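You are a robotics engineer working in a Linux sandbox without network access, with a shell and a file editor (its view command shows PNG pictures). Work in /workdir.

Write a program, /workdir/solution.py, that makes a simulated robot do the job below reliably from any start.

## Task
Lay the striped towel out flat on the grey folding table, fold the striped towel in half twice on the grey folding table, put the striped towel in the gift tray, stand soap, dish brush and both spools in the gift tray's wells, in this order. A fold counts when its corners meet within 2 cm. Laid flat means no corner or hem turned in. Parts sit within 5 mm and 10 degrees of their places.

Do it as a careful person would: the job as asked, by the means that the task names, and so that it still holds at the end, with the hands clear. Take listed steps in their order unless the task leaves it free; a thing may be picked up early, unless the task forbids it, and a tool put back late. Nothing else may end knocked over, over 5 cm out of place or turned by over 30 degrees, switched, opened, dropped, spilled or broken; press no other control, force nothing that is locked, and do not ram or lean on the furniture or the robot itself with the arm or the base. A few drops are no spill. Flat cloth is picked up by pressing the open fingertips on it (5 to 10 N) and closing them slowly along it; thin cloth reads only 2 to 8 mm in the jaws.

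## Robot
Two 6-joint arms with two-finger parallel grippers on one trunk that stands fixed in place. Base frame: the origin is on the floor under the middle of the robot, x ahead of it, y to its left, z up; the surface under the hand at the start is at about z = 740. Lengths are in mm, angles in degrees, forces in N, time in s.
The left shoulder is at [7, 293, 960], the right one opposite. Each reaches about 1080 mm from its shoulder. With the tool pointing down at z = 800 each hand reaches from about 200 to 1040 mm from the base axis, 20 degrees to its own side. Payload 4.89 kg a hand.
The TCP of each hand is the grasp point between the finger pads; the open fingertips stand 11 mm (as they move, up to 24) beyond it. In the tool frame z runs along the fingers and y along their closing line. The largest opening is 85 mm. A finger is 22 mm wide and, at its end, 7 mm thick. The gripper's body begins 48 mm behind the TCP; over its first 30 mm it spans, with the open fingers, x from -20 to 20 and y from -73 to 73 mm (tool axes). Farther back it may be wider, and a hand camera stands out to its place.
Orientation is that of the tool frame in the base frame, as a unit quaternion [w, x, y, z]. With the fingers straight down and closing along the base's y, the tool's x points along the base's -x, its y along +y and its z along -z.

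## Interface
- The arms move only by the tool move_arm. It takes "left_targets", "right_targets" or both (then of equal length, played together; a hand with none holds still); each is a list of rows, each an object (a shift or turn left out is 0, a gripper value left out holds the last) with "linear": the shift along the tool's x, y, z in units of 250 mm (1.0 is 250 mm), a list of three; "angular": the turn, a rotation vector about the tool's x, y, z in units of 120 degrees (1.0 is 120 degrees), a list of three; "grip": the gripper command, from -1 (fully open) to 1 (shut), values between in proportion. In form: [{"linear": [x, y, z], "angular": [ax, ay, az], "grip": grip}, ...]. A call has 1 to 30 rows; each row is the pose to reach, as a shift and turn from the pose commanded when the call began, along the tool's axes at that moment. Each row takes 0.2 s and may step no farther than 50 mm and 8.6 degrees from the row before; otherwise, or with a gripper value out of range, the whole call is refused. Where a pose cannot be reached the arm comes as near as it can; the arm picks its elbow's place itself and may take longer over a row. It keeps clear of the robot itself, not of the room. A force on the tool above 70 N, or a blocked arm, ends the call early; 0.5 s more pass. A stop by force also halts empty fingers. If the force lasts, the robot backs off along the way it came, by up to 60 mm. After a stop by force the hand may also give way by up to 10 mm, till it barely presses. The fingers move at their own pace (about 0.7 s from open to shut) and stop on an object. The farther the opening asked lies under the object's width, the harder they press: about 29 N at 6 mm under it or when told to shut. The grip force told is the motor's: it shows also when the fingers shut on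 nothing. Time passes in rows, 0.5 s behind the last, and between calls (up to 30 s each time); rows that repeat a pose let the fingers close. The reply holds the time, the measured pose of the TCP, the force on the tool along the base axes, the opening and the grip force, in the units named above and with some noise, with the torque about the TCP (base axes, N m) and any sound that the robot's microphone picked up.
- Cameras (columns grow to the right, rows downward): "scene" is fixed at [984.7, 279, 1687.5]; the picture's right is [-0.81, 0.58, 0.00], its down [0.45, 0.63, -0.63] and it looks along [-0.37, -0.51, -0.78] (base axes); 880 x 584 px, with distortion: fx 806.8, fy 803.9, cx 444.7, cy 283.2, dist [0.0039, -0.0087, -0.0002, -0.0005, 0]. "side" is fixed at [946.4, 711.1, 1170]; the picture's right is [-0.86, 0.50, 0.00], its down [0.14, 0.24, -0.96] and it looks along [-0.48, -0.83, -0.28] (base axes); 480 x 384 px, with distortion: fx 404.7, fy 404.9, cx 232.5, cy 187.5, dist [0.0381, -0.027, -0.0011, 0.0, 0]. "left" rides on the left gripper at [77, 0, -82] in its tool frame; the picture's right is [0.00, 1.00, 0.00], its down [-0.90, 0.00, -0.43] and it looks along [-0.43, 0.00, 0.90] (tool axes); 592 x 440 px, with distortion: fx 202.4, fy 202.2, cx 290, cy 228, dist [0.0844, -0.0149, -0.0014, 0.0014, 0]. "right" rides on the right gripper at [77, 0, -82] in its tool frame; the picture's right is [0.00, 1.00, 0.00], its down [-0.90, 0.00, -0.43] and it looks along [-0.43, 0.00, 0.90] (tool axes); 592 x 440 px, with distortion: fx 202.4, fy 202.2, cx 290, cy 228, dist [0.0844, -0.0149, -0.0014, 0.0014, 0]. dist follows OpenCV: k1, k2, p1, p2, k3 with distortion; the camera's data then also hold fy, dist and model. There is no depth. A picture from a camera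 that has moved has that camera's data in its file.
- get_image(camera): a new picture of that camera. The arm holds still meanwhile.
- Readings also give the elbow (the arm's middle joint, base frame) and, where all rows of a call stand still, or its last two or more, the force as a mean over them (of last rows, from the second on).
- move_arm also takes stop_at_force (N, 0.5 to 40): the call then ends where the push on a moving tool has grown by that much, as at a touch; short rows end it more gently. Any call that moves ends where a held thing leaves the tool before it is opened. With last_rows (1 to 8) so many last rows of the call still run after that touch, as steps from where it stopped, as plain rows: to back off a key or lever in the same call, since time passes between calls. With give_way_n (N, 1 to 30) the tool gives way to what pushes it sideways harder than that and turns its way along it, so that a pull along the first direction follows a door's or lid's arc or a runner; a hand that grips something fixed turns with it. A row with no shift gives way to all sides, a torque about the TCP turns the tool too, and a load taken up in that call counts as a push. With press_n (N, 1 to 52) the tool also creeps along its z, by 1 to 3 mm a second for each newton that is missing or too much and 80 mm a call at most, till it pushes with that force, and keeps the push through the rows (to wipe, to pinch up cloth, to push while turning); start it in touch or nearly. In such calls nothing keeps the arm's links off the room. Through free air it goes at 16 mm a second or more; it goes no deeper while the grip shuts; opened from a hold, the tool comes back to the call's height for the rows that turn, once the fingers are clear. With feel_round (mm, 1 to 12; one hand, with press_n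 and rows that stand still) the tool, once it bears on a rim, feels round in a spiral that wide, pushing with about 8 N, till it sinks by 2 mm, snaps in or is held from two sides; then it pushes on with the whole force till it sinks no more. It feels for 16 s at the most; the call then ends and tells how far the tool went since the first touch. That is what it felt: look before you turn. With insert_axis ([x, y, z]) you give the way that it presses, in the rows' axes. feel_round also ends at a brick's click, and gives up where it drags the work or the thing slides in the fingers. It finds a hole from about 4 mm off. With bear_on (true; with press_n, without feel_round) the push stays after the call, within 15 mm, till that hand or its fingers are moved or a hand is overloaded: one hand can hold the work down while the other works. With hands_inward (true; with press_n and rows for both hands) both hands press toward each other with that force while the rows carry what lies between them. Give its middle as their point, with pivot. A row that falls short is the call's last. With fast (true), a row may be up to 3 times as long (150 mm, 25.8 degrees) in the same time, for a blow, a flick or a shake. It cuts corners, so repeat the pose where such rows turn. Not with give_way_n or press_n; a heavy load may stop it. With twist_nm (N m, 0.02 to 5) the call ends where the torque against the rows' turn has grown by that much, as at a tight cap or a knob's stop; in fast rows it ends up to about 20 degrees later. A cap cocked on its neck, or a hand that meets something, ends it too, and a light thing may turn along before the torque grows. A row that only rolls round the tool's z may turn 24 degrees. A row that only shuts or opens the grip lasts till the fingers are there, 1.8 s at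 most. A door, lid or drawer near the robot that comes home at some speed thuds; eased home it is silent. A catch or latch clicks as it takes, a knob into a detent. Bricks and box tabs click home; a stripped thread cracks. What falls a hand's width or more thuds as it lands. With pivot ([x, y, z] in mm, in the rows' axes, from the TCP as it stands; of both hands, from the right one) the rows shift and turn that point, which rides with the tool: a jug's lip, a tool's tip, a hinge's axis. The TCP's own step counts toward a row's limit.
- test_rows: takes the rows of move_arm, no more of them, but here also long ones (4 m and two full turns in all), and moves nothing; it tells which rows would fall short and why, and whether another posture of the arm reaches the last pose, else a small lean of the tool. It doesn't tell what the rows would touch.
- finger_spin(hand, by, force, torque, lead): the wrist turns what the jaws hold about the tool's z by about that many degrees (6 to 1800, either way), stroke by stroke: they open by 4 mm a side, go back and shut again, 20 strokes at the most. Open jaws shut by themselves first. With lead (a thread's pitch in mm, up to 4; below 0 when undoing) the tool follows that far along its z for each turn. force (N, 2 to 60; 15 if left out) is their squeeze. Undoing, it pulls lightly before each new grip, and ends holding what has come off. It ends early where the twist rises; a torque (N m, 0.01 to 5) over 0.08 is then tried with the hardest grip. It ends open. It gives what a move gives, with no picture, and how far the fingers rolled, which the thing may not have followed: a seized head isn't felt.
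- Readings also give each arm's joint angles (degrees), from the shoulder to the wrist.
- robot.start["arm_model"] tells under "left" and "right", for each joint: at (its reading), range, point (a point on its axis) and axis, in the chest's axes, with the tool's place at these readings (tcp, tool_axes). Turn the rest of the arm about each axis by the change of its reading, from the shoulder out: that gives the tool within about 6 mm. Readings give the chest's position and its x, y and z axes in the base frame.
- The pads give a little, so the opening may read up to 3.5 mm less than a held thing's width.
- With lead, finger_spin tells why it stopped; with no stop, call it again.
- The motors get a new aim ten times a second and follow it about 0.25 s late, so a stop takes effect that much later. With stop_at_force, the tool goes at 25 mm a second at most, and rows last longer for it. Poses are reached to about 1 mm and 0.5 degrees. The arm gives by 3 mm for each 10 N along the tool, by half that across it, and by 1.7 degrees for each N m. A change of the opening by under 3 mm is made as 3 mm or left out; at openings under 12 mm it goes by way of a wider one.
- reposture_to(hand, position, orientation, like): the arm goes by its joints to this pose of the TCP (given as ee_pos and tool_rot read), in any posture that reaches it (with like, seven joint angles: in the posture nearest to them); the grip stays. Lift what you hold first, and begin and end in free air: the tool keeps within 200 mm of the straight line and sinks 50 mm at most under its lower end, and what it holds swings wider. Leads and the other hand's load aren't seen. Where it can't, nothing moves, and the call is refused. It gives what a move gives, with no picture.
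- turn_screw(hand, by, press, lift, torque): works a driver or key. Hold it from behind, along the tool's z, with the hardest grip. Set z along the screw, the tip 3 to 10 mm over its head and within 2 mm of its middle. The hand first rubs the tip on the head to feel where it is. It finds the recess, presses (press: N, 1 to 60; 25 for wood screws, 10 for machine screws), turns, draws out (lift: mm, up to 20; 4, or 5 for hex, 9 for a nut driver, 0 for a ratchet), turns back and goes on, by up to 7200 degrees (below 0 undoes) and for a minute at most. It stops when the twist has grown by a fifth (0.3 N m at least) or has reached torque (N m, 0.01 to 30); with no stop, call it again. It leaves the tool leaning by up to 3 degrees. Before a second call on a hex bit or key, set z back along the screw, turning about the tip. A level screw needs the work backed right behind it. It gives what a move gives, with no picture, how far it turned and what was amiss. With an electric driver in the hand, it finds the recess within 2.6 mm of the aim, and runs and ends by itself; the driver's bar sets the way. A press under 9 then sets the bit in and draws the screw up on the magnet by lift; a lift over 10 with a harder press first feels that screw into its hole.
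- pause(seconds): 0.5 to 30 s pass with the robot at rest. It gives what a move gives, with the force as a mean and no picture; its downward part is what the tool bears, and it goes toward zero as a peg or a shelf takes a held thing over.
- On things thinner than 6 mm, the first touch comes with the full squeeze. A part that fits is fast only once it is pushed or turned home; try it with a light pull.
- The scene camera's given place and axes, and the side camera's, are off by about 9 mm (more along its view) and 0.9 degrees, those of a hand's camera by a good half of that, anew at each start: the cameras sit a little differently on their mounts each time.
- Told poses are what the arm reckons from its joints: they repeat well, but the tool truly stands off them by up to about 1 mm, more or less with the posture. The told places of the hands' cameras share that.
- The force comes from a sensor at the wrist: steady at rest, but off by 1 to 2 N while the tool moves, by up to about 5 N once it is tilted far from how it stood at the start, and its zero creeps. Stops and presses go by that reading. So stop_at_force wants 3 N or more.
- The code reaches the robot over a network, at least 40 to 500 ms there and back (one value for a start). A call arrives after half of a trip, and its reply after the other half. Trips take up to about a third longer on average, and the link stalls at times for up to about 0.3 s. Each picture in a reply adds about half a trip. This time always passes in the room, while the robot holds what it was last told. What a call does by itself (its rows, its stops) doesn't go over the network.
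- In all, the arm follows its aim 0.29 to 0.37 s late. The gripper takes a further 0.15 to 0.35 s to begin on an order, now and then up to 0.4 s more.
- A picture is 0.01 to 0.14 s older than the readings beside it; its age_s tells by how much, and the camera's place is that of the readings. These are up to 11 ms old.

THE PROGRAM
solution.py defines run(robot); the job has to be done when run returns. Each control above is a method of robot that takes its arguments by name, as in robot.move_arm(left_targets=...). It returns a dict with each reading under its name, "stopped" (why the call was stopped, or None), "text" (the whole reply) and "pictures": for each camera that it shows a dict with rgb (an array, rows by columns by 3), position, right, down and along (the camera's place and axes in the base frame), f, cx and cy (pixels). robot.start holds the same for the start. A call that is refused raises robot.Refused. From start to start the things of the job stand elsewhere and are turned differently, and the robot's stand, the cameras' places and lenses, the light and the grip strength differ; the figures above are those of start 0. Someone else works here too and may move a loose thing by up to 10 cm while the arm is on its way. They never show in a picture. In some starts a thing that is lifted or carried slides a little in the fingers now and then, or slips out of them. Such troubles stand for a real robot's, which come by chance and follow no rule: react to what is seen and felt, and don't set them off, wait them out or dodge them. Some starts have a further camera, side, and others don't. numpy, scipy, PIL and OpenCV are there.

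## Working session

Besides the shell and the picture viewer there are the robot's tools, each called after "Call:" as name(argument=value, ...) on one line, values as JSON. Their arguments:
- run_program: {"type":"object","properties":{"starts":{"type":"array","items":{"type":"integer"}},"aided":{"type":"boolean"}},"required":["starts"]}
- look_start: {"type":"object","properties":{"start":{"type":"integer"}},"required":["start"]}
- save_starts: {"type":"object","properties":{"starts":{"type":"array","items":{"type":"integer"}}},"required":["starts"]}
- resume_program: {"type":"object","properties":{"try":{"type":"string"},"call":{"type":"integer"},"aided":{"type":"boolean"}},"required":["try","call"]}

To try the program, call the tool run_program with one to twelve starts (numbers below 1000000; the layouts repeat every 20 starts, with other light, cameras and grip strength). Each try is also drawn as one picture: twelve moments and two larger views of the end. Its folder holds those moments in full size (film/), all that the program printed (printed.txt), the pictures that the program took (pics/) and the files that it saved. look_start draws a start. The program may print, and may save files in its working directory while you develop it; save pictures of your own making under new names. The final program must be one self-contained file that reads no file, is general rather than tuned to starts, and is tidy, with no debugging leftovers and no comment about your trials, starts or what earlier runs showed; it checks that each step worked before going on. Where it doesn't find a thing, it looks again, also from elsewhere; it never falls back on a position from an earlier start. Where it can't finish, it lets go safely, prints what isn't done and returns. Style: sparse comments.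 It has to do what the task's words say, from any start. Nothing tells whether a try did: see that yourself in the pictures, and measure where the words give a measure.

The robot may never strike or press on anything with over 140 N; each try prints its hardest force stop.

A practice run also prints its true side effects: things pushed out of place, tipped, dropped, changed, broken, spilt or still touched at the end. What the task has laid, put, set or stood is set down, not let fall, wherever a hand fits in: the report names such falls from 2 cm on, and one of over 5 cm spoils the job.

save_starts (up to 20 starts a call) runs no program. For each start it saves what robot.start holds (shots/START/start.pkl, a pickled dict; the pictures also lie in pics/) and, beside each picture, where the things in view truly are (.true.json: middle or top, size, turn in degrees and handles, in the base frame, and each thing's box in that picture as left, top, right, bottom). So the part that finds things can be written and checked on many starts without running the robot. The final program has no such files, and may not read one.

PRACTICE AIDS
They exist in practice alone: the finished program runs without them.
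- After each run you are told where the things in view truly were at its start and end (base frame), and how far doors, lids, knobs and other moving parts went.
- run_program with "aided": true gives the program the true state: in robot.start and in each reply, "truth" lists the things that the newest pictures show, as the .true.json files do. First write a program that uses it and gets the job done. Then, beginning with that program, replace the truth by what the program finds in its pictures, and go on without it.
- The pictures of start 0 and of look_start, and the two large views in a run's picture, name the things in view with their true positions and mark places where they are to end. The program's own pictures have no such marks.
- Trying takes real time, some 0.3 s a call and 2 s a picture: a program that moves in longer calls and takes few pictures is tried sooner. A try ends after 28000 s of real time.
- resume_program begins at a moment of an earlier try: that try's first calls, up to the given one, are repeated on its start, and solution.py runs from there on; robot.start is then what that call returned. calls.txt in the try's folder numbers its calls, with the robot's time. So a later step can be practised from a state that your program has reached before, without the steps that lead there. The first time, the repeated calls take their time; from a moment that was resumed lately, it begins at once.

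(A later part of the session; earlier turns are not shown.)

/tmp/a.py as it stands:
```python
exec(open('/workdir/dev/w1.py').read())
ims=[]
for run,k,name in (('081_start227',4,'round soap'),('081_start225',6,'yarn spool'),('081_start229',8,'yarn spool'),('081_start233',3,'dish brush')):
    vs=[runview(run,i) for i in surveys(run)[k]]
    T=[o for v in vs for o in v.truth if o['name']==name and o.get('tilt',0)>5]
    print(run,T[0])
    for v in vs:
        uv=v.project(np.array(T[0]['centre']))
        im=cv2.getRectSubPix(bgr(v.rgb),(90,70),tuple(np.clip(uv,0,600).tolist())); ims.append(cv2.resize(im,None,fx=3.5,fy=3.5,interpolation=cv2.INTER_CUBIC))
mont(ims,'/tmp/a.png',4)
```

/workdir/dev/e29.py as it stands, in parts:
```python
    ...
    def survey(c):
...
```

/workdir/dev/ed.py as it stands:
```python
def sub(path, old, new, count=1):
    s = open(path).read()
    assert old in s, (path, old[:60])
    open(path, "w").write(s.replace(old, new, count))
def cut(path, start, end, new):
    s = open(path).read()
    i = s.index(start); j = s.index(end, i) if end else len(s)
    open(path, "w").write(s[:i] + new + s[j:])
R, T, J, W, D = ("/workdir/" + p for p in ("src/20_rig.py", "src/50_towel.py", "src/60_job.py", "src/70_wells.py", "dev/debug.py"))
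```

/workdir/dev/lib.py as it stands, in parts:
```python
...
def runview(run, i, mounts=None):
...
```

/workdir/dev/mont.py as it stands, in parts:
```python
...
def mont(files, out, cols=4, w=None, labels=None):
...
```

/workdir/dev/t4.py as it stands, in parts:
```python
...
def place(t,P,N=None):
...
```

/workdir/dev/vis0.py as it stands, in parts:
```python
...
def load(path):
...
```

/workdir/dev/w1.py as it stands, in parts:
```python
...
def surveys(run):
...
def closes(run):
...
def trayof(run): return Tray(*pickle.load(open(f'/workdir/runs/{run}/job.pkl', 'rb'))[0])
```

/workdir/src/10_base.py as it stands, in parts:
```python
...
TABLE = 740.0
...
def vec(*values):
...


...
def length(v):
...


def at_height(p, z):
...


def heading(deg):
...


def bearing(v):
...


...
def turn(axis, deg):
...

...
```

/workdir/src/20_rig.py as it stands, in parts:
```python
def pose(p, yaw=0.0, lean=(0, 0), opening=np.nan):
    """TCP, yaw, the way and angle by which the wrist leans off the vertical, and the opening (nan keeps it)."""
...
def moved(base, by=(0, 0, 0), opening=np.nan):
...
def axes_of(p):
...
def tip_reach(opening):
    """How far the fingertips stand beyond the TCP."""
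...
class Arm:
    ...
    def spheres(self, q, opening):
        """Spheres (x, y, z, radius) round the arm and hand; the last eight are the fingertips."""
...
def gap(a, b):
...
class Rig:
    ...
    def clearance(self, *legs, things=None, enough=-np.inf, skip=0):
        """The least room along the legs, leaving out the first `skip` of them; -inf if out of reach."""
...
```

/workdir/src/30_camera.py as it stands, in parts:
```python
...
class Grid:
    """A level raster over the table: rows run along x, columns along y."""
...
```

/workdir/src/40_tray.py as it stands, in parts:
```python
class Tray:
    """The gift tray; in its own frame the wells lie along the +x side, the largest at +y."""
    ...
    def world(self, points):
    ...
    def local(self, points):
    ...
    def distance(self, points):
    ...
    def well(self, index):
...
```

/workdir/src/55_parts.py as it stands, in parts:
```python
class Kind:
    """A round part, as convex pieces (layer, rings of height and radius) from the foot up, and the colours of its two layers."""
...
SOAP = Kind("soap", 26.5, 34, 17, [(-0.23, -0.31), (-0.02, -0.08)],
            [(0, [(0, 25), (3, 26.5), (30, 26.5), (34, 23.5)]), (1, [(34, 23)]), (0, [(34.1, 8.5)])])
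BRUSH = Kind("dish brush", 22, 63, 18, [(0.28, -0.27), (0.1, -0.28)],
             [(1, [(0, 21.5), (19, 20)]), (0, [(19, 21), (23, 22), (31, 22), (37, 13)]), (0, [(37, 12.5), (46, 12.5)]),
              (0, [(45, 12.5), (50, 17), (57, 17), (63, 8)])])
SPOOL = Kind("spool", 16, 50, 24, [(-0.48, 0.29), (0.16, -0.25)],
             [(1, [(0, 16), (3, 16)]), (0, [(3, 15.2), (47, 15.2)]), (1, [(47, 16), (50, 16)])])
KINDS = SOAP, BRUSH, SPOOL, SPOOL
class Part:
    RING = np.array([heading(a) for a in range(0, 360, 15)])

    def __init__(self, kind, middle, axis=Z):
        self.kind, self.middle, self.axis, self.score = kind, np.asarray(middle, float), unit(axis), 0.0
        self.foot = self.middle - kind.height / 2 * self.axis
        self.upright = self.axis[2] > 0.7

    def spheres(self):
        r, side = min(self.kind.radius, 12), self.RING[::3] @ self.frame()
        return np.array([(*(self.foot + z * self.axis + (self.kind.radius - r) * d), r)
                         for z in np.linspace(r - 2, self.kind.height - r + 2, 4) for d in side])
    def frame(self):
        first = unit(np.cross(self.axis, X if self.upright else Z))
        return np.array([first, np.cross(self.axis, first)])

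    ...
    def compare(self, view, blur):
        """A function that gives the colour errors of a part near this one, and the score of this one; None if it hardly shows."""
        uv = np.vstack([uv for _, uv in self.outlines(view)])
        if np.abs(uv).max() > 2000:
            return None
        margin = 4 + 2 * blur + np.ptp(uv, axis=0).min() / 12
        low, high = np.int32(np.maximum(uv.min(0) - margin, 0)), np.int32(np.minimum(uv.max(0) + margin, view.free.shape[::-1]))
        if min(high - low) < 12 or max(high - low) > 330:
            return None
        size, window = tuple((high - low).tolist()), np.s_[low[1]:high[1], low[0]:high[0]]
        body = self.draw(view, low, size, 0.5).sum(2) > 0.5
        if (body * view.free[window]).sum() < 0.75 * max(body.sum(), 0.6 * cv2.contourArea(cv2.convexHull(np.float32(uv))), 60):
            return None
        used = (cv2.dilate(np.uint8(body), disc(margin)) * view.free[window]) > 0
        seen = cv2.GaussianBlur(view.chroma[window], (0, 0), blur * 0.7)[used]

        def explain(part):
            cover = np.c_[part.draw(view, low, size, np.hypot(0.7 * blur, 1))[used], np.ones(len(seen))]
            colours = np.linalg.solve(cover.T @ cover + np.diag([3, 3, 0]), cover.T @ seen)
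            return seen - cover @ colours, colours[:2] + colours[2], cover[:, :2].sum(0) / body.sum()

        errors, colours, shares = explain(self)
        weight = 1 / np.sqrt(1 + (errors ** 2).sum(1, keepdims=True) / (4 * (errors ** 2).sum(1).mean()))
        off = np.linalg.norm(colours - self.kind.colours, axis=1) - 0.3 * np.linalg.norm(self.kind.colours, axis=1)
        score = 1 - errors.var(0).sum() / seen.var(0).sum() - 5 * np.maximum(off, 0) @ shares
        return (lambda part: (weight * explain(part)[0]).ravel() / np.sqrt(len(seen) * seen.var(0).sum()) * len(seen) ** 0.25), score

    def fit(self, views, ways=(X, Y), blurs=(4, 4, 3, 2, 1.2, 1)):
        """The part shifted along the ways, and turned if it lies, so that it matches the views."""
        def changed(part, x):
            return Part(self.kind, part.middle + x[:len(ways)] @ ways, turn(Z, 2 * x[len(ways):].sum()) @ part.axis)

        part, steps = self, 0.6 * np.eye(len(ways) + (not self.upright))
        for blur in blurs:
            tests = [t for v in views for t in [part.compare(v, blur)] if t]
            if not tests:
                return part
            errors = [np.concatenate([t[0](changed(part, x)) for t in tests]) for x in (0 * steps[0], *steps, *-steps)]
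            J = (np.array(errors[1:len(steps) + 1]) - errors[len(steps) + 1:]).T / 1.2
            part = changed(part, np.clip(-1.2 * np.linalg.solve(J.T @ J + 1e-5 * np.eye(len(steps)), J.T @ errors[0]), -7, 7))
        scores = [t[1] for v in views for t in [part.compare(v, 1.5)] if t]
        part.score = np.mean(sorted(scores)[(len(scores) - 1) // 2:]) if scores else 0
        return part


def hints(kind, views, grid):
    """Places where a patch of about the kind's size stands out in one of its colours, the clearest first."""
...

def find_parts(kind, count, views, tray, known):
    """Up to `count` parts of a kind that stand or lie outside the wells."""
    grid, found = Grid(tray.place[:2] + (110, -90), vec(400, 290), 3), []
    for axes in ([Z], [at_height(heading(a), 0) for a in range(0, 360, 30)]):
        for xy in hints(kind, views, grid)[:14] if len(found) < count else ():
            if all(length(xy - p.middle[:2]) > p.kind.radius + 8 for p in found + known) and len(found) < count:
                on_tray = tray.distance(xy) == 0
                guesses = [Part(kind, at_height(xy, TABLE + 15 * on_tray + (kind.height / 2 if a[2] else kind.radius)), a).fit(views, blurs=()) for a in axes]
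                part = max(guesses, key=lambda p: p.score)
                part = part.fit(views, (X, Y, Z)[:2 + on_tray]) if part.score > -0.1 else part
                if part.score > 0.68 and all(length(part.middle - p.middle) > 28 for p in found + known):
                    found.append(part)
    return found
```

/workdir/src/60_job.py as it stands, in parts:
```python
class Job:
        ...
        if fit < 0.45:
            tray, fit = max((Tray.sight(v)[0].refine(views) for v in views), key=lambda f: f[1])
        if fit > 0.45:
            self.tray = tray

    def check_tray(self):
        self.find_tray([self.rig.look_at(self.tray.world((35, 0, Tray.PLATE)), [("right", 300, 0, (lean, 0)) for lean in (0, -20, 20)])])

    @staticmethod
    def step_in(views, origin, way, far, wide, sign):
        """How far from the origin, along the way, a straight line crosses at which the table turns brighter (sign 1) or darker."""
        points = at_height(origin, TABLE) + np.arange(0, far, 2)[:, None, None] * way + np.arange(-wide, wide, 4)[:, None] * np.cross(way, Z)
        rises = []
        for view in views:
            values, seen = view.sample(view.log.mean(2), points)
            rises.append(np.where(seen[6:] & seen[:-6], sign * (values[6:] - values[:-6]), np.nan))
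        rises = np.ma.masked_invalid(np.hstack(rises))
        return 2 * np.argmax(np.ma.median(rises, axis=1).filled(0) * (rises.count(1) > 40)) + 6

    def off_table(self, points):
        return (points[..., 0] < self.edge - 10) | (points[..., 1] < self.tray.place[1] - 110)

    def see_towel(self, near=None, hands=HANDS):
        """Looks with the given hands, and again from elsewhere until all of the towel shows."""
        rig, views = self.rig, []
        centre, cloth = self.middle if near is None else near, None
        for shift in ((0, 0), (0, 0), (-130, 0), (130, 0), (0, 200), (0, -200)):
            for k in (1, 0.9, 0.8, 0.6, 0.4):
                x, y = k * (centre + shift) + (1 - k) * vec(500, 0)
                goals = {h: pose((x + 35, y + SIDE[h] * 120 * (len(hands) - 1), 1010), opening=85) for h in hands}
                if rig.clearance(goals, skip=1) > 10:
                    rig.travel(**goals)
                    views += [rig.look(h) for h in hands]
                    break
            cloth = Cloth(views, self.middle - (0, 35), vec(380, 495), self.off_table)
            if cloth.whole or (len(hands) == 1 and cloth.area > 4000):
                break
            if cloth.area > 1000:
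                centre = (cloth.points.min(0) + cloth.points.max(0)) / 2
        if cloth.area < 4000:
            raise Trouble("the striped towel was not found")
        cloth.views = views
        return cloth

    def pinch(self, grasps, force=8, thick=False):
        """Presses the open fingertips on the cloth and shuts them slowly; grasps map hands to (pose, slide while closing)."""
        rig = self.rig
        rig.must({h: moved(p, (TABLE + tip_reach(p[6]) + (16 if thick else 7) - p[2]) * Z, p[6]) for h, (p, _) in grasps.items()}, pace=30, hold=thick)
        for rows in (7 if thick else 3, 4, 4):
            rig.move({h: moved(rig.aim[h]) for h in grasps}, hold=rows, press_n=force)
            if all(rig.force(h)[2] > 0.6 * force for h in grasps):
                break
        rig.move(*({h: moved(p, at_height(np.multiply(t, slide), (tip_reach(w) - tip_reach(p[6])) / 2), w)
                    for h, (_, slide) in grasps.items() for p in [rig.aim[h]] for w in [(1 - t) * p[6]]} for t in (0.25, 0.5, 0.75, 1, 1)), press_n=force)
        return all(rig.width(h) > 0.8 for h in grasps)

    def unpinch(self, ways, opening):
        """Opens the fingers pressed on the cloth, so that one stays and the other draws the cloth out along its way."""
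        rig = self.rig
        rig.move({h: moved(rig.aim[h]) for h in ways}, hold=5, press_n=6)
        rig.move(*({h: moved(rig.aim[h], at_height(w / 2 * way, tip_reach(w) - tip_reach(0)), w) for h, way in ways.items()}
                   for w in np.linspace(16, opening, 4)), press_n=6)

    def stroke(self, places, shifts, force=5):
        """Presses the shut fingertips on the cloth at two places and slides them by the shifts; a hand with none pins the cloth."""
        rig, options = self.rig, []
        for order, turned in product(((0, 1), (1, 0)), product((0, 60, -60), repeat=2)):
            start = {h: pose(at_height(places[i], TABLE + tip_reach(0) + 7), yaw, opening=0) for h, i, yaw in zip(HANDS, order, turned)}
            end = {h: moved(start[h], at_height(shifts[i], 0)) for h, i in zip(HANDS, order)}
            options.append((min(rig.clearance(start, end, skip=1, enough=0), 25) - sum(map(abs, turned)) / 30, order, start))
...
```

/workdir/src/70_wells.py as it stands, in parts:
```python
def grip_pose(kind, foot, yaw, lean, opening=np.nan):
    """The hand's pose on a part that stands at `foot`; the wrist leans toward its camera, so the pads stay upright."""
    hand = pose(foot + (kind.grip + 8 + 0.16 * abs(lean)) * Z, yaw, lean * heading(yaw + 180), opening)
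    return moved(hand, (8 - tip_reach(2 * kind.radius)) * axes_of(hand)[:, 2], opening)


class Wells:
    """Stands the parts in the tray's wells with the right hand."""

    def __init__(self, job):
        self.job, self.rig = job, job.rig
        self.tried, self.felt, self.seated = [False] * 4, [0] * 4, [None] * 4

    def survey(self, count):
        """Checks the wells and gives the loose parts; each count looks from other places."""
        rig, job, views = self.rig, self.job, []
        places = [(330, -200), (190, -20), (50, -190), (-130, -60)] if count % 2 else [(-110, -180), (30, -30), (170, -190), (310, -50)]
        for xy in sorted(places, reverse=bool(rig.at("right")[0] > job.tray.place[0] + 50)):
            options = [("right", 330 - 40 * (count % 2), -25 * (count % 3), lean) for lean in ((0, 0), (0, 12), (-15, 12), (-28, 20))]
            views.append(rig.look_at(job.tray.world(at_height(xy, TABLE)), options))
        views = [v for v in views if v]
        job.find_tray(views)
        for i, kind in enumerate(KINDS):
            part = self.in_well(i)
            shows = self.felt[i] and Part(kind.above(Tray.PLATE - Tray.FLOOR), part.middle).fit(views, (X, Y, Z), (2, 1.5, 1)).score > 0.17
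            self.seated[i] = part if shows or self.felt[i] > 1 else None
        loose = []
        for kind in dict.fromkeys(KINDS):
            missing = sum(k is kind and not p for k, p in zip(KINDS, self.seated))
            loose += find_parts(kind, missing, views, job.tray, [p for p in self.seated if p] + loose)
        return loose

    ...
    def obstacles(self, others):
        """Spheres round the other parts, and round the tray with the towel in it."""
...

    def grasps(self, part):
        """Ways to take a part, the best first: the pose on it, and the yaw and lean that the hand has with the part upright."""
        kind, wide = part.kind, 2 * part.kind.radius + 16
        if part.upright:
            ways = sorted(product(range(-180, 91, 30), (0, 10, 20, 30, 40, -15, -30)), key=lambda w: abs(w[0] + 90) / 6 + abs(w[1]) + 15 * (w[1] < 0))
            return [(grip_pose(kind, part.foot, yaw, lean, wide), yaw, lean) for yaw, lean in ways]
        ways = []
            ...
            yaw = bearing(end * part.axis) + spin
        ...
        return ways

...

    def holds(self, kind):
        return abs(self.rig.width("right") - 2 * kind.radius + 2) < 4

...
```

View /tmp/a.png

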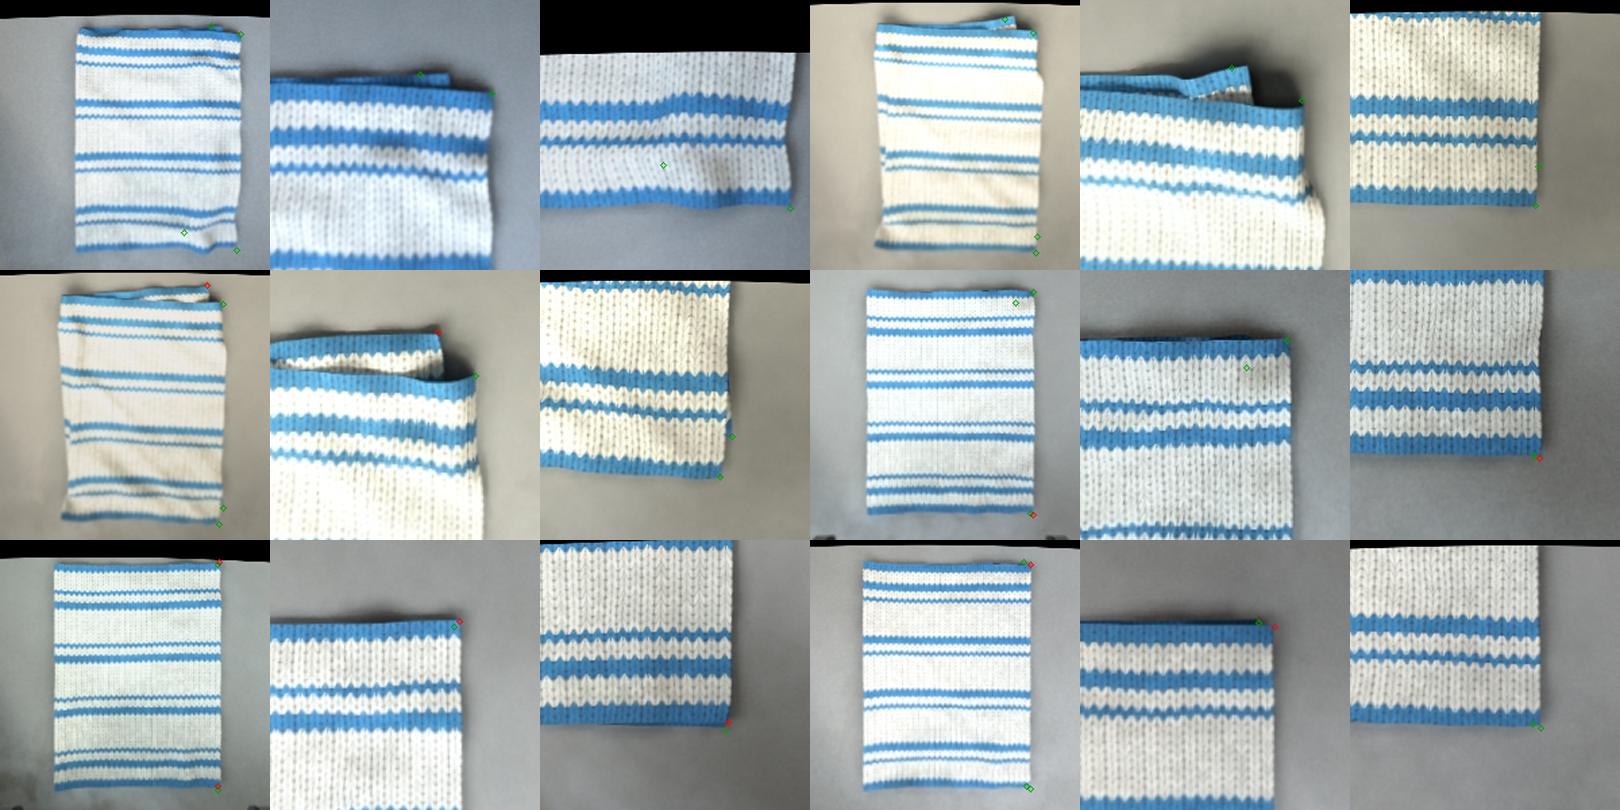

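```bash
cd /workdir; sed -i "s/'081_start229',8/'081_start229',12/" /tmp/a.py; python3 /tmp/a.py
```

```text
081_start227 {'name': 'round soap', 'centre': [581.0, -454.0, 768.0], 'size': [53.0, 53.0, 34.0], 'yaw': -38.0, 'tilt': 38, 'foot_top_z': [732.0, 804.0]}
081_start225 {'name': 'yarn spool', 'centre': [750.0, -428.0, 756.0], 'size': [32.0, 32.0, 50.0], 'yaw': -180.0, 'tilt': 90, 'foot_top_z': [737.0, 775.0]}
081_start229 {'name': 'yarn spool', 'centre': [622.0, -455.0, 756.0], 'size': [32.0, 32.0, 50.0], 'yaw': -174.0, 'tilt': 90, 'foot_top_z': [738.0, 774.0]}
081_start233 {'name': 'dish brush', 'centre': [886.0, -527.0, 762.0], 'size': [44.0, 44.0, 63.0], 'yaw': 176.0, 'tilt': 90, 'foot_top_z': [733.0, 791.0]}
```

View /tmp/a.png

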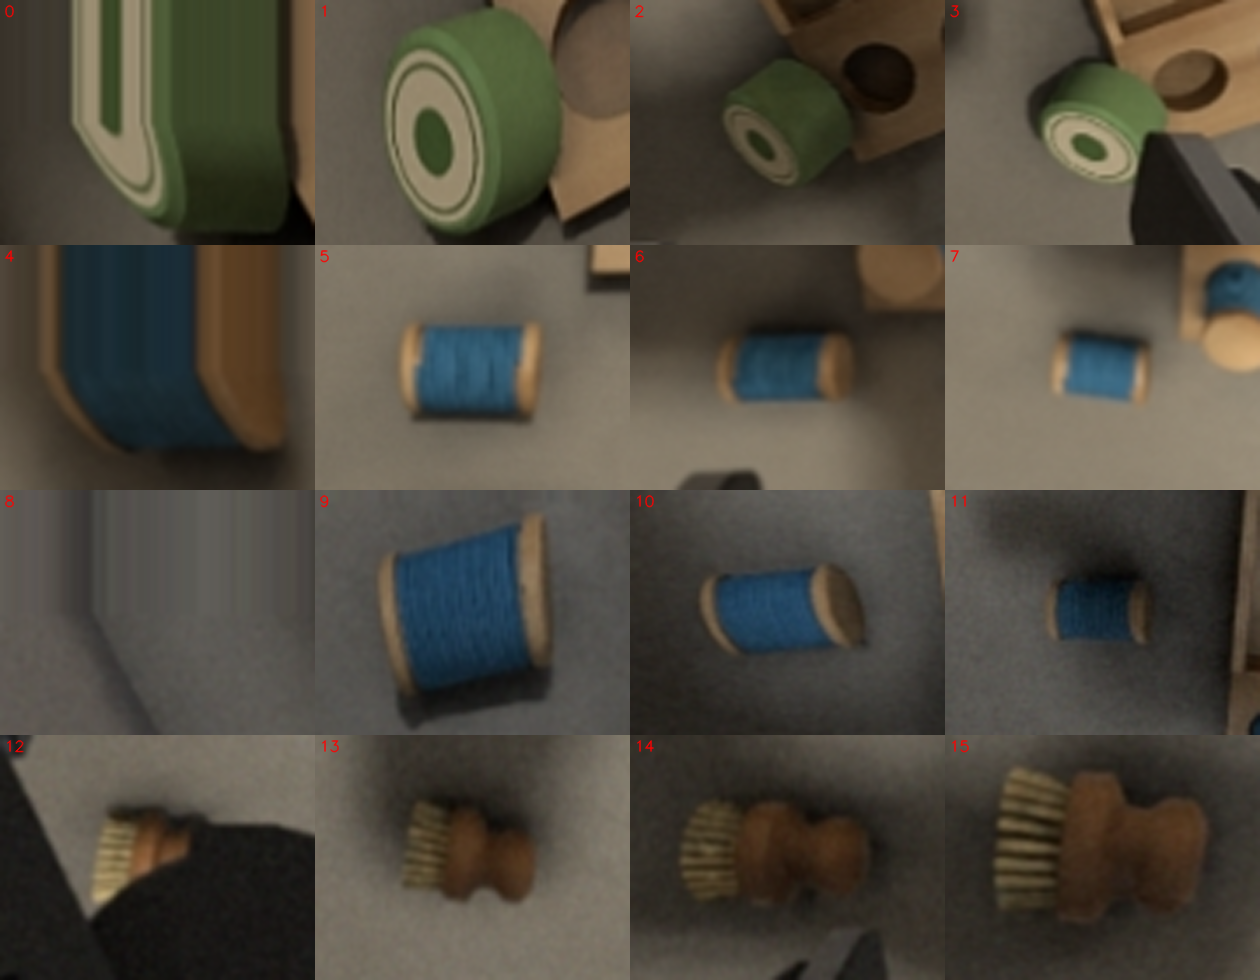

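```bash
cd /workdir; cat > /tmp/b.py <<'E'
exec(open('/workdir/dev/w1.py').read())
src=open('/workdir/src/55_parts.py').read().replace("        return (lambda part:","        self.dbg = (1 - errors.var(0).sum() / seen.var(0).sum(), colours, shares, np.median(seen[~body[used]],0), score)\n        return (lambda part:")
exec(src)
K={'round soap':SOAP,'dish brush':BRUSH,'yarn spool':SPOOL}
rows=[]
for s in range(224,236):
    run='081_start%d'%s; tray=trayof(run)
    idx=sum(surveys(run)[:2],[])+closes(run)[:5]+(surveys(run)[-1] if s in (225,229,230,231,233,235) else [])
    for i in idx:
        v=runview(run,i)
        for o in runview(run,i+1 if os.path.exists(f'runs/{run}/view{i+1:03d}.pkl') else i).truth or []:
            if o['name'] in K and tray.distance(o['centre'])>0:
                t=o.get('tilt',0)
                if 5<t<80: continue
                p=Part(K[o['name']],o['centre'],Z if t<5 else at_height(heading(o['yaw']+90),0))
                if t>80: p=max((Part(p.kind,p.middle,k*p.axis).fit([v],blurs=()) for k in (1,-1)),key=lambda p:p.score)
                q=p.fit([v],blurs=(2,1.2))
                if q.compare(v,1.5) and length(q.middle-p.middle)<5: rows.append((s,o['name'],t>80,i in closes(run),*q.dbg))
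pickle.dump(rows,open('/tmp/rows.pkl','wb'))
import matplotlib; matplotlib.use('Agg'); import matplotlib.pyplot as plt
fig,ax=plt.subplots(2,3,figsize=(15,9))
for j,n in enumerate(K):
    R=[r for r in rows if r[1]==n]
    for ly in (0,1):
        e=np.array([r[4] for r in R if r[2]==ly]); sc=np.array([r[8] for r in R if r[2]==ly])
        if len(e): print(n,ly,len(e),'expl',np.percentile(e,(0,5,25,50)).round(2).tolist(),'score',np.percentile(sc,(0,5,25,50)).round(2).tolist())
    for i in (0,1):
        for l,c in ((0,'b'),(1,'r')):
            P=np.array([r[5][l]-i*r[7] for r in R]); ax[i,j].scatter(*P.T,c=c,s=[3+20*r[6][l] for r in R]); ax[i,j].plot(*K[n].colours[l],'k+',ms=20)
        ax[i,j].scatter(*np.array([r[7] for r in R]).T,c='g',s=4); ax[i,j].set_title(n+(' rel' if i else '')); ax[i,j].grid(); ax[i,j].set_aspect('equal')
plt.tight_layout(); plt.savefig('/tmp/a.png',dpi=85)
E
time python3 /tmp/b.py
```

```text
Traceback (most recent call last):
  File "/tmp/b.py", line 20, in <module>
    import matplotlib; matplotlib.use('Agg'); import matplotlib.pyplot as plt
    ^^^^^^^^^^^^^^^^^
ModuleNotFoundError: No module named 'matplotlib'

real	0m10.325s
user	0m9.945s
sys	0m0.403s
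```

```bash
cd /workdir; cat > /tmp/c.py <<'E'
exec(open('/workdir/dev/w1.py').read())
K={'round soap':SOAP,'dish brush':BRUSH,'yarn spool':SPOOL}
rows=pickle.load(open('/tmp/rows.pkl','rb')); ims=[]
for n in K:
    R=[r for r in rows if r[1]==n]
    for ly in (0,1):
        e=np.array([r[4] for r in R if r[2]==ly]); sc=np.array([r[8] for r in R if r[2]==ly])
        if len(e): print(n,ly,len(e),'expl',np.percentile(e,(0,5,25,50)).round(2).tolist(),'score',np.percentile(sc,(0,5,25,50)).round(2).tolist())
for i in (0,1):
    for n in K:
        R=[r for r in rows if r[1]==n]; im=np.full((440,480,3),255,np.uint8); q=lambda p:(int(300+p[0]*280),int(220-p[1]*280))
        for g in np.arange(-1,1,0.2): cv2.line(im,q((g,-1)),q((g,1)),(220,)*3); cv2.line(im,q((-1.2,g)),q((1,g)),(220,)*3)
        cv2.line(im,q((0,-1)),q((0,1)),(0,)*3); cv2.line(im,q((-1.2,0)),q((1,0)),(0,)*3)
        for r in R:
            for l,c in ((0,(255,0,0)),(1,(0,0,255))): cv2.circle(im,q(r[5][l]-i*r[7]),int(1+3*r[6][l]),c,1+r[2])
            cv2.circle(im,q(r[7]),1,(0,150,0),-1)
        for l in (0,1): cv2.drawMarker(im,q(K[n].colours[l]),(0,0,0),cv2.MARKER_TILTED_CROSS,16,2)
        ims.append(im)
mont(ims,'/tmp/a.png',3)
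E
python3 /tmp/c.py
```

```text
round soap 0 58 expl [0.06, 0.79, 0.9, 0.92] score [-0.66, 0.31, 0.72, 0.86]
dish brush 0 60 expl [0.7, 0.8, 0.85, 0.89] score [0.57, 0.73, 0.85, 0.89]
dish brush 1 2 expl [0.94, 0.94, 0.94, 0.94] score [0.94, 0.94, 0.94, 0.94]
yarn spool 0 128 expl [0.75, 0.79, 0.86, 0.91] score [0.48, 0.72, 0.85, 0.91]
yarn spool 1 16 expl [0.1, 0.11, 0.83, 0.86] score [-1.16, -1.12, 0.74, 0.82]
```

View /tmp/a.png

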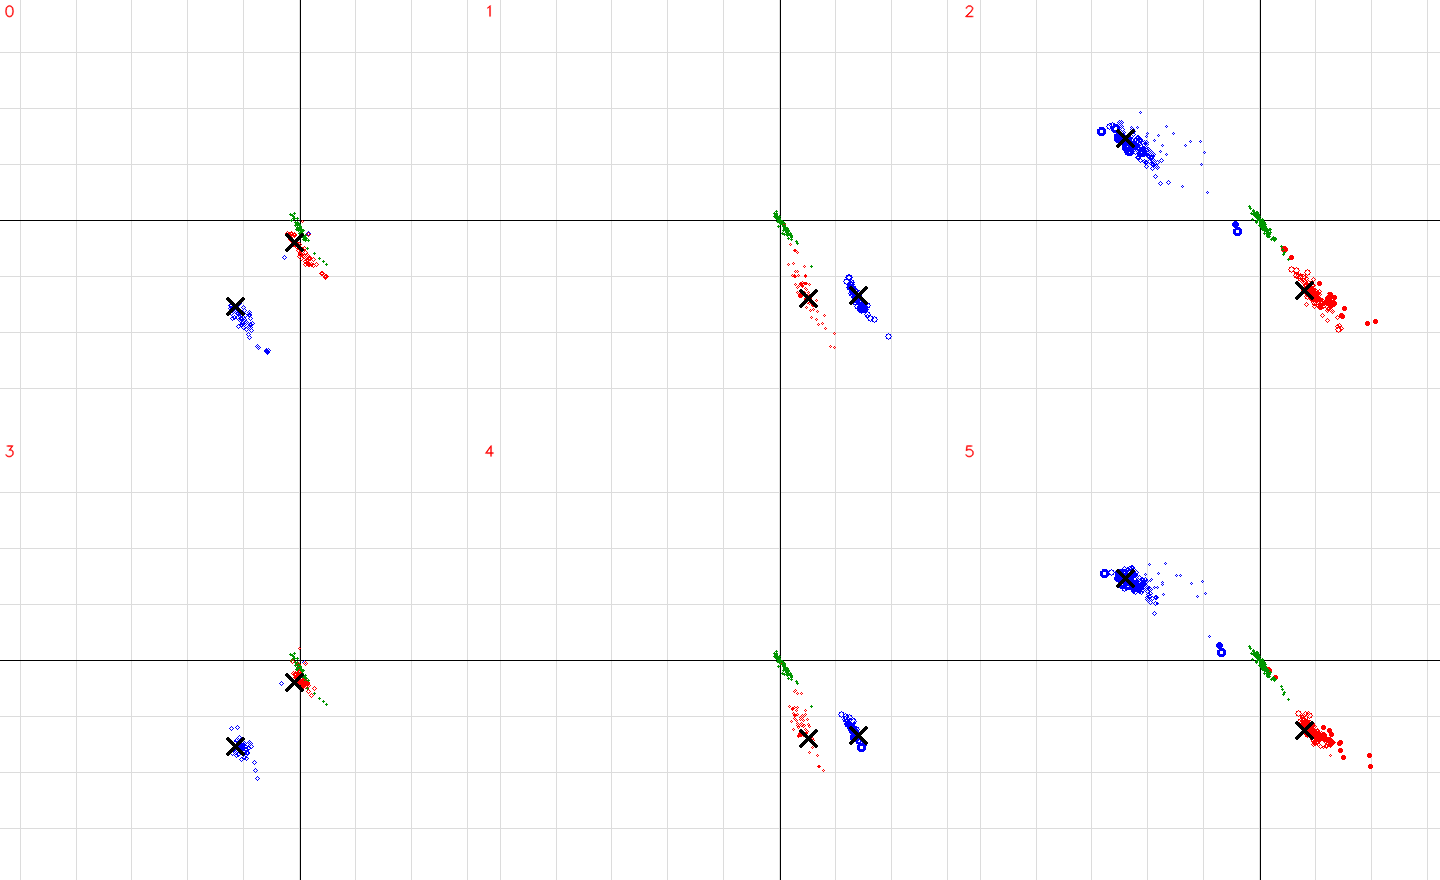

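```bash
cd /workdir; python3 - <<'E'
exec(open('/workdir/dev/ed.py').read())
P='/workdir/src/55_parts.py'
sub(P,'''        self.upright = self.axis[2] > 0.7
''','''        self.tilt = np.degrees(np.arccos(np.clip(self.axis[2], -1, 1)))
''')
sub(P,"X if self.upright else Z","X if self.tilt < 45 else Z")
sub(P,'''    RING = np.array([heading(a) for a in range(0, 360, 15)])
''','''    RING = np.array([heading(a) for a in range(0, 360, 15)])
    SHADE = vec(0.55, -0.83)
''')
sub(P,'''        off = np.linalg.norm(colours - self.kind.colours, axis=1) - 0.3 * np.linalg.norm(self.kind.colours, axis=1)
        score = 1 - errors.var(0).sum() / seen.var(0).sum() - 5 * np.maximum(off, 0) @ shares
''','''        # Shade is warmer than full light, on the part as on the ground round it.
        warmth = np.clip(np.median(seen[~body[used]] @ self.SHADE) + 0.04, 0, 0.22) if not body[used].all() else 0
        off = np.linalg.norm(colours - self.kind.colours - np.multiply.outer((0, warmth / 2, warmth), self.SHADE)[:, None], axis=2)
        off = np.maximum(off - 0.3 * np.linalg.norm(self.kind.colours, axis=1), 0) @ shares
        score = 1 - errors.var(0).sum() / seen.var(0).sum() - 5 * off.min()
''')
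cut(P,"    def fit(self, views","        for blur in blurs:",'''    def fit(self, views, ways=(X, Y), blurs=(4, 4, 3, 2, 1.2, 1), turns=False):
        """The part shifted along the ways, and turned if so asked, so that it matches the views."""
        def changed(part, x):
            return Part(self.kind, part.middle + x[:len(ways)] @ ways, part.axis + (0.04 * x[-2:] @ part.frame() if turns else 0))

        part, steps = self, 0.6 * np.eye(len(ways) + 2 * turns)
''')
cut(P,"def find_parts(",None,'''def fallen_part(kind, xy, views, tray):
    """The part near a place, however it lies or leans."""
    ground = TABLE + 15 * (tray.distance(xy) == 0)
    guesses = [Part(kind, at_height(xy, ground + kind.radius + 8 * (tilt < 90)), turn(Z, a) @ turn(Y, tilt) @ Z)
               for tilt, step in ((0, 360), (40, 60), (90, 30)) for a in range(0, 360, step)]
    for blurs, count in (((), 6), ((5, 4), 2), ((4, 3, 3, 2, 1.5, 1.2, 1), 1)):
        guesses = sorted((p.fit(views, (X, Y, Z)[:2 + (count == 1)], blurs, count < 6) for p in guesses), key=lambda p: -p.score)[:count]
    part = guesses[0]
    if part.tilt < 9:
        return Part(kind, part.middle).fit(views, (X, Y, Z), (1.2, 1))
    if abs(part.tilt - 90) < 12 and part.middle[2] < TABLE + kind.radius + 5:
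        return Part(kind, at_height(part.middle, TABLE + kind.radius), at_height(part.axis, 0)).fit(views, blurs=(1.2, 1))
    return part


def find_parts(kind, count, views, tray, known, thorough):
    """Up to `count` parts of a kind outside the wells: those that stand on the table, and if `thorough` any others."""
    found, places = [], hints(kind, views, Grid(tray.place[:2] + (110, -50), vec(400, 330), 3))[:14] if count else []
    for fallen in (False, True)[:1 + thorough]:
        for xy in places:
            if len(found) < count and all(length(xy - p.middle[:2]) > p.kind.radius + 8 for p in found + known):
                part = fallen_part(kind, xy, views, tray) if fallen else Part(kind, at_height(xy, TABLE + kind.height / 2)).fit(views)
                clear = fallen or tray.distance(part.middle) > kind.radius - 3
                if part.score > 0.68 and clear and all(length(part.middle - p.middle) > 28 for p in found + known):
                    found.append(part)
    return found


''')
E
cat > /tmp/d.py <<'E'
exec(open('/workdir/dev/w1.py').read())
# flange thickness and radius of the spool
cases=[('081_start225',6,(750,-428,756),-180),('081_start229',12,(622,-455,756),-174),('081_start235',9,(607,-435,756),177)]
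for f,r in product((3,4.5,6),(14.4,15.2)):
    k=Kind("spool",16,50,24,SPOOL.colours,[(1, [(0, 16), (f, 16)]), (0, [(f, r), (50-f, r)]), (1, [(50-f, 16), (50, 16)])])
    out=[]
    for run,n,c,yaw in cases:
        vs=[runview(run,i) for i in surveys(run)[n]]
        p=Part(k,c,at_height(heading(yaw+90),0)).fit(vs,(X,Y,Z),(2,1.2,1),True); out.append(round(float(p.score),3))
    vs=[runview('081_start224',i) for i in surveys('081_start224')[0]]
    for c in ((390,-474,765),(509,-494,765)): p=Part(k,c).fit(vs); out+= [round(float(p.score),3),(p.middle-c).round(1).tolist()]
    print(f,r,out)
E
python3 /tmp/d.py
```

```text
3 14.4 [0.749, 0.937, 0.913, 0.958, [0.2, 0.7, 0.0], 0.94, [-0.1, 1.7, 0.0]]
3 15.2 [0.711, 0.925, 0.906, 0.941, [0.2, 0.5, 0.0], 0.923, [0.0, 1.7, 0.0]]
4.5 14.4 [0.929, 0.965, 0.958, 0.965, [0.2, 0.4, 0.0], 0.963, [-0.0, 1.3, 0.0]]
4.5 15.2 [0.918, 0.96, 0.953, 0.955, [0.2, 0.3, 0.0], 0.954, [0.1, 1.2, 0.0]]
6 14.4 [0.972, 0.981, 0.98, 0.965, [0.2, 0.2, 0.0], 0.967, [0.1, 1.0, 0.0]]
6 15.2 [0.97, 0.985, 0.981, 0.965, [0.3, -0.0, 0.0], 0.969, [0.2, 0.7, 0.0]]
```

```bash
cd /workdir; sed -i 's/product((3,4.5,6),(14.4,15.2))/product((6,7,8),(14.8,15.5))/' /tmp/d.py; python3 /tmp/d.py
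```

```text
6 14.8 [0.972, 0.986, 0.984, 0.97, [0.2, 0.1, 0.0], 0.97, [0.1, 0.8, 0.0]]
6 15.5 [0.967, 0.98, 0.977, 0.956, [0.3, -0.1, 0.0], 0.963, [0.3, 0.6, 0.0]]
7 14.8 [0.957, 0.966, 0.937, 0.969, [0.2, 0.0, 0.0], 0.966, [0.1, 0.6, 0.0]]
7 15.5 [0.958, 0.966, 0.958, 0.961, [0.3, -0.2, 0.0], 0.967, [0.4, 0.4, 0.0]]
8 14.8 [0.859, 0.925, 0.811, 0.965, [0.2, -0.1, 0.0], 0.952, [0.2, 0.3, 0.0]]
8 15.5 [0.87, 0.927, 0.855, 0.963, [0.3, -0.3, 0.0], 0.959, [0.4, 0.2, 0.0]]
```

```bash
cd /workdir; python3 - <<'E'
exec(open('/workdir/dev/ed.py').read())
P='/workdir/src/55_parts.py'
sub(P,"[(1, [(0, 16), (3, 16)]), (0, [(3, 15.2), (47, 15.2)]), (1, [(47, 16), (50, 16)])]","[(1, [(0, 16), (6, 16)]), (0, [(6, 14.8), (44, 14.8)]), (1, [(44, 16), (50, 16)])]")
cut(W,"def grip_pose(","class Wells",'''def grip_pose(kind, foot, yaw, lean, tilt=0, opening=np.nan):
    """The hand's pose on a part that tilts from its foot along the yaw; the wrist leans from the part's axis toward its camera."""
    axis = -axes_of(pose(foot, yaw, tilt * heading(yaw)))[:, 2]
    height = kind.grip + (8 + 0.16 * abs(lean) if abs(lean) < 60 else 2)
    hand = pose(foot + height * axis + abs(tilt) / 30 * Z, yaw, (tilt - lean) * heading(yaw))
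    return moved(hand, (8 - tip_reach(2 * kind.radius)) * axes_of(hand)[:, 2], opening)


''')
sub(W,'''    def survey(self, count):
        """Checks the wells and gives the loose parts; each count looks from other places."""
''','''    def survey(self, count, thorough):
        """Checks the wells and gives the loose parts; each count looks from other places."""
''')
sub(W,'''        for xy in sorted(places, reverse''','''        for xy in sorted(places + [self.SPOTS[count % 2]] * thorough, reverse''')
sub(W,"if p] + loose)","if p] + loose, thorough)")
sub(W,'''with the right hand."""

''','''with the right hand."""

    SPOTS = [(230, 130), (120, 215), (300, 30)]

''')
cut(W,"    def grasps(self, part):","    def holds(",'''    @staticmethod
    def grasps(part):
        """Ways to take a part, the best first: its foot, the hand's yaw and lean, and the part's tilt along that yaw."""
        if not part.tilt:
            ways = [(part.foot, yaw, lean, 0) for yaw in range(-180, 91, 30) for lean in (0, 10, 20, 30, 40, -15, -30)]
        else:
            twins = [part] + [Part(SPOOL, part.middle, -part.axis)] * (part.kind is SPOOL and int(part.tilt > 60))
            ways = [(p.foot, bearing(side * p.axis) + spin, side * lean, side * p.tilt) for p in twins for side in (1, -1) for spin in (0, -360, 360)
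                    for lean in {0, 20, 45, 55, max(p.tilt, 55)} if abs(p.tilt - lean) < 50 and abs(bearing(side * p.axis) + spin + 45) < 200]
        return sorted(ways, key=lambda w: abs(w[1] + 90) / 6 + abs(w[2]) + 15 * (w[2] < 0) + 100 * (abs(w[2]) > 60))

    def lanes(self, part, goal, things):
        """Shifts that carry a part round the tray and the things to over the goal; the low ones come first, as it may slip."""
        tray, body, found = self.job.tray, part.spheres(), []
        (x, y), (gx, gy) = tray.local(part.middle), tray.local(goal)
        detours = {vias for out in (175, 220, 270) for n in range(4) for vias in combinations([(x, -out), (out, -out), (out, gy)], n)}
        for height in (12, 38, 84):
            rise, over = (max(TABLE + z - (body[:, 2] - body[:, 3]).min(), 10) for z in (height, max(height, 38)))
            ways = [[(x, y, rise), *((*via, rise) for via in vias), *[(175, gy, rise), (175, gy, over)] * int(gx < 126), (gx, gy, over)] for vias in detours]
            for way in sorted(map(np.array, ways), key=lambda w: np.linalg.norm(np.diff(w, axis=0), axis=1).sum()):
                shifts = tray.world(way) - at_height(part.middle, 0)
                passed = np.vstack([np.linspace(a, b, 2 + int(length(b - a) / 15)) for a, b in zip(shifts, shifts[1:])])
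                if gap((body + np.pad(passed, ((0, 0), (0, 1)))[:, None]).reshape(-1, 4), things) > 7:
                    found.append(shifts)
                    break
        return found

    def routes(self, part, well, grasp, way, lanes, things):
        """Poses that carry a part to over its well. One that has fallen goes to a free spot, and is stood there if the hand's lean allows."""
        kind, (_, yaw, lean, tilt) = part.kind, way
        for shifts in lanes:
            for end in (-90, -60, -120, -30, -150, 0, 90):
                if part.tilt:
                    lying = abs(lean) > 60
                    foot = at_height(part.middle + shifts[-1], TABLE + 12 + lying * kind.radius)
                    last = grip_pose(kind, foot, end, lean, 90 * np.sign(tilt) * lying)
                    yield [moved(grasp, shift) for shift in shifts] + [moved(last, 45 * Z), last]
                elif self.rig.clearance({"right": grip_pose(kind, at_height(well, Tray.FLOOR), end, lean, 0, 2 * kind.radius + 10)}, things=things, skip=1) > 10:
                    yield [grip_pose(kind, part.foot + shift, a, lean) for shift, a in zip(shifts, np.linspace(yaw, end, len(shifts)))]

    def plan(self, part, well, others):
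        """The poses over the part and on it, the route from there and the hand's lean."""
        rig, frame = self.rig, self.job.tray
        parts, tray = self.obstacles(others)
        both = np.vstack([parts, tray])
        spots = sorted((frame.world((*s, TABLE)) for s in self.SPOTS), key=lambda s: -min([130] + [length(s - p.middle) for p in others]))
        lanes = self.lanes(part, spots[0] if part.tilt else well, both)
        things = both if frame.distance(part.middle) > part.kind.radius else parts
        for need, way in product((12, 5), self.grasps(part)):
            grasp = grip_pose(part.kind, *way, 2 * part.kind.radius + 16)
            above = moved(grasp, -75 * axes_of(grasp)[:, 2], grasp[6])
            if rig.clearance({"right": grasp}, {"right": above}, things=things, skip=1, enough=need) > need and gap(rig.bodies["right"], tray) > 99:
                pass
''')
E
grep -n "bodies" src/20_rig.py | head -3
```

```text
165:        bodies = {h: self.arms[h].spheres(q[h], now[h][6]) for h in HANDS}
174:                        bodies[h] = self.arms[h].spheres(q[h], row[h][6])
176:                    both = np.vstack([bodies[h] for h in leg])
```

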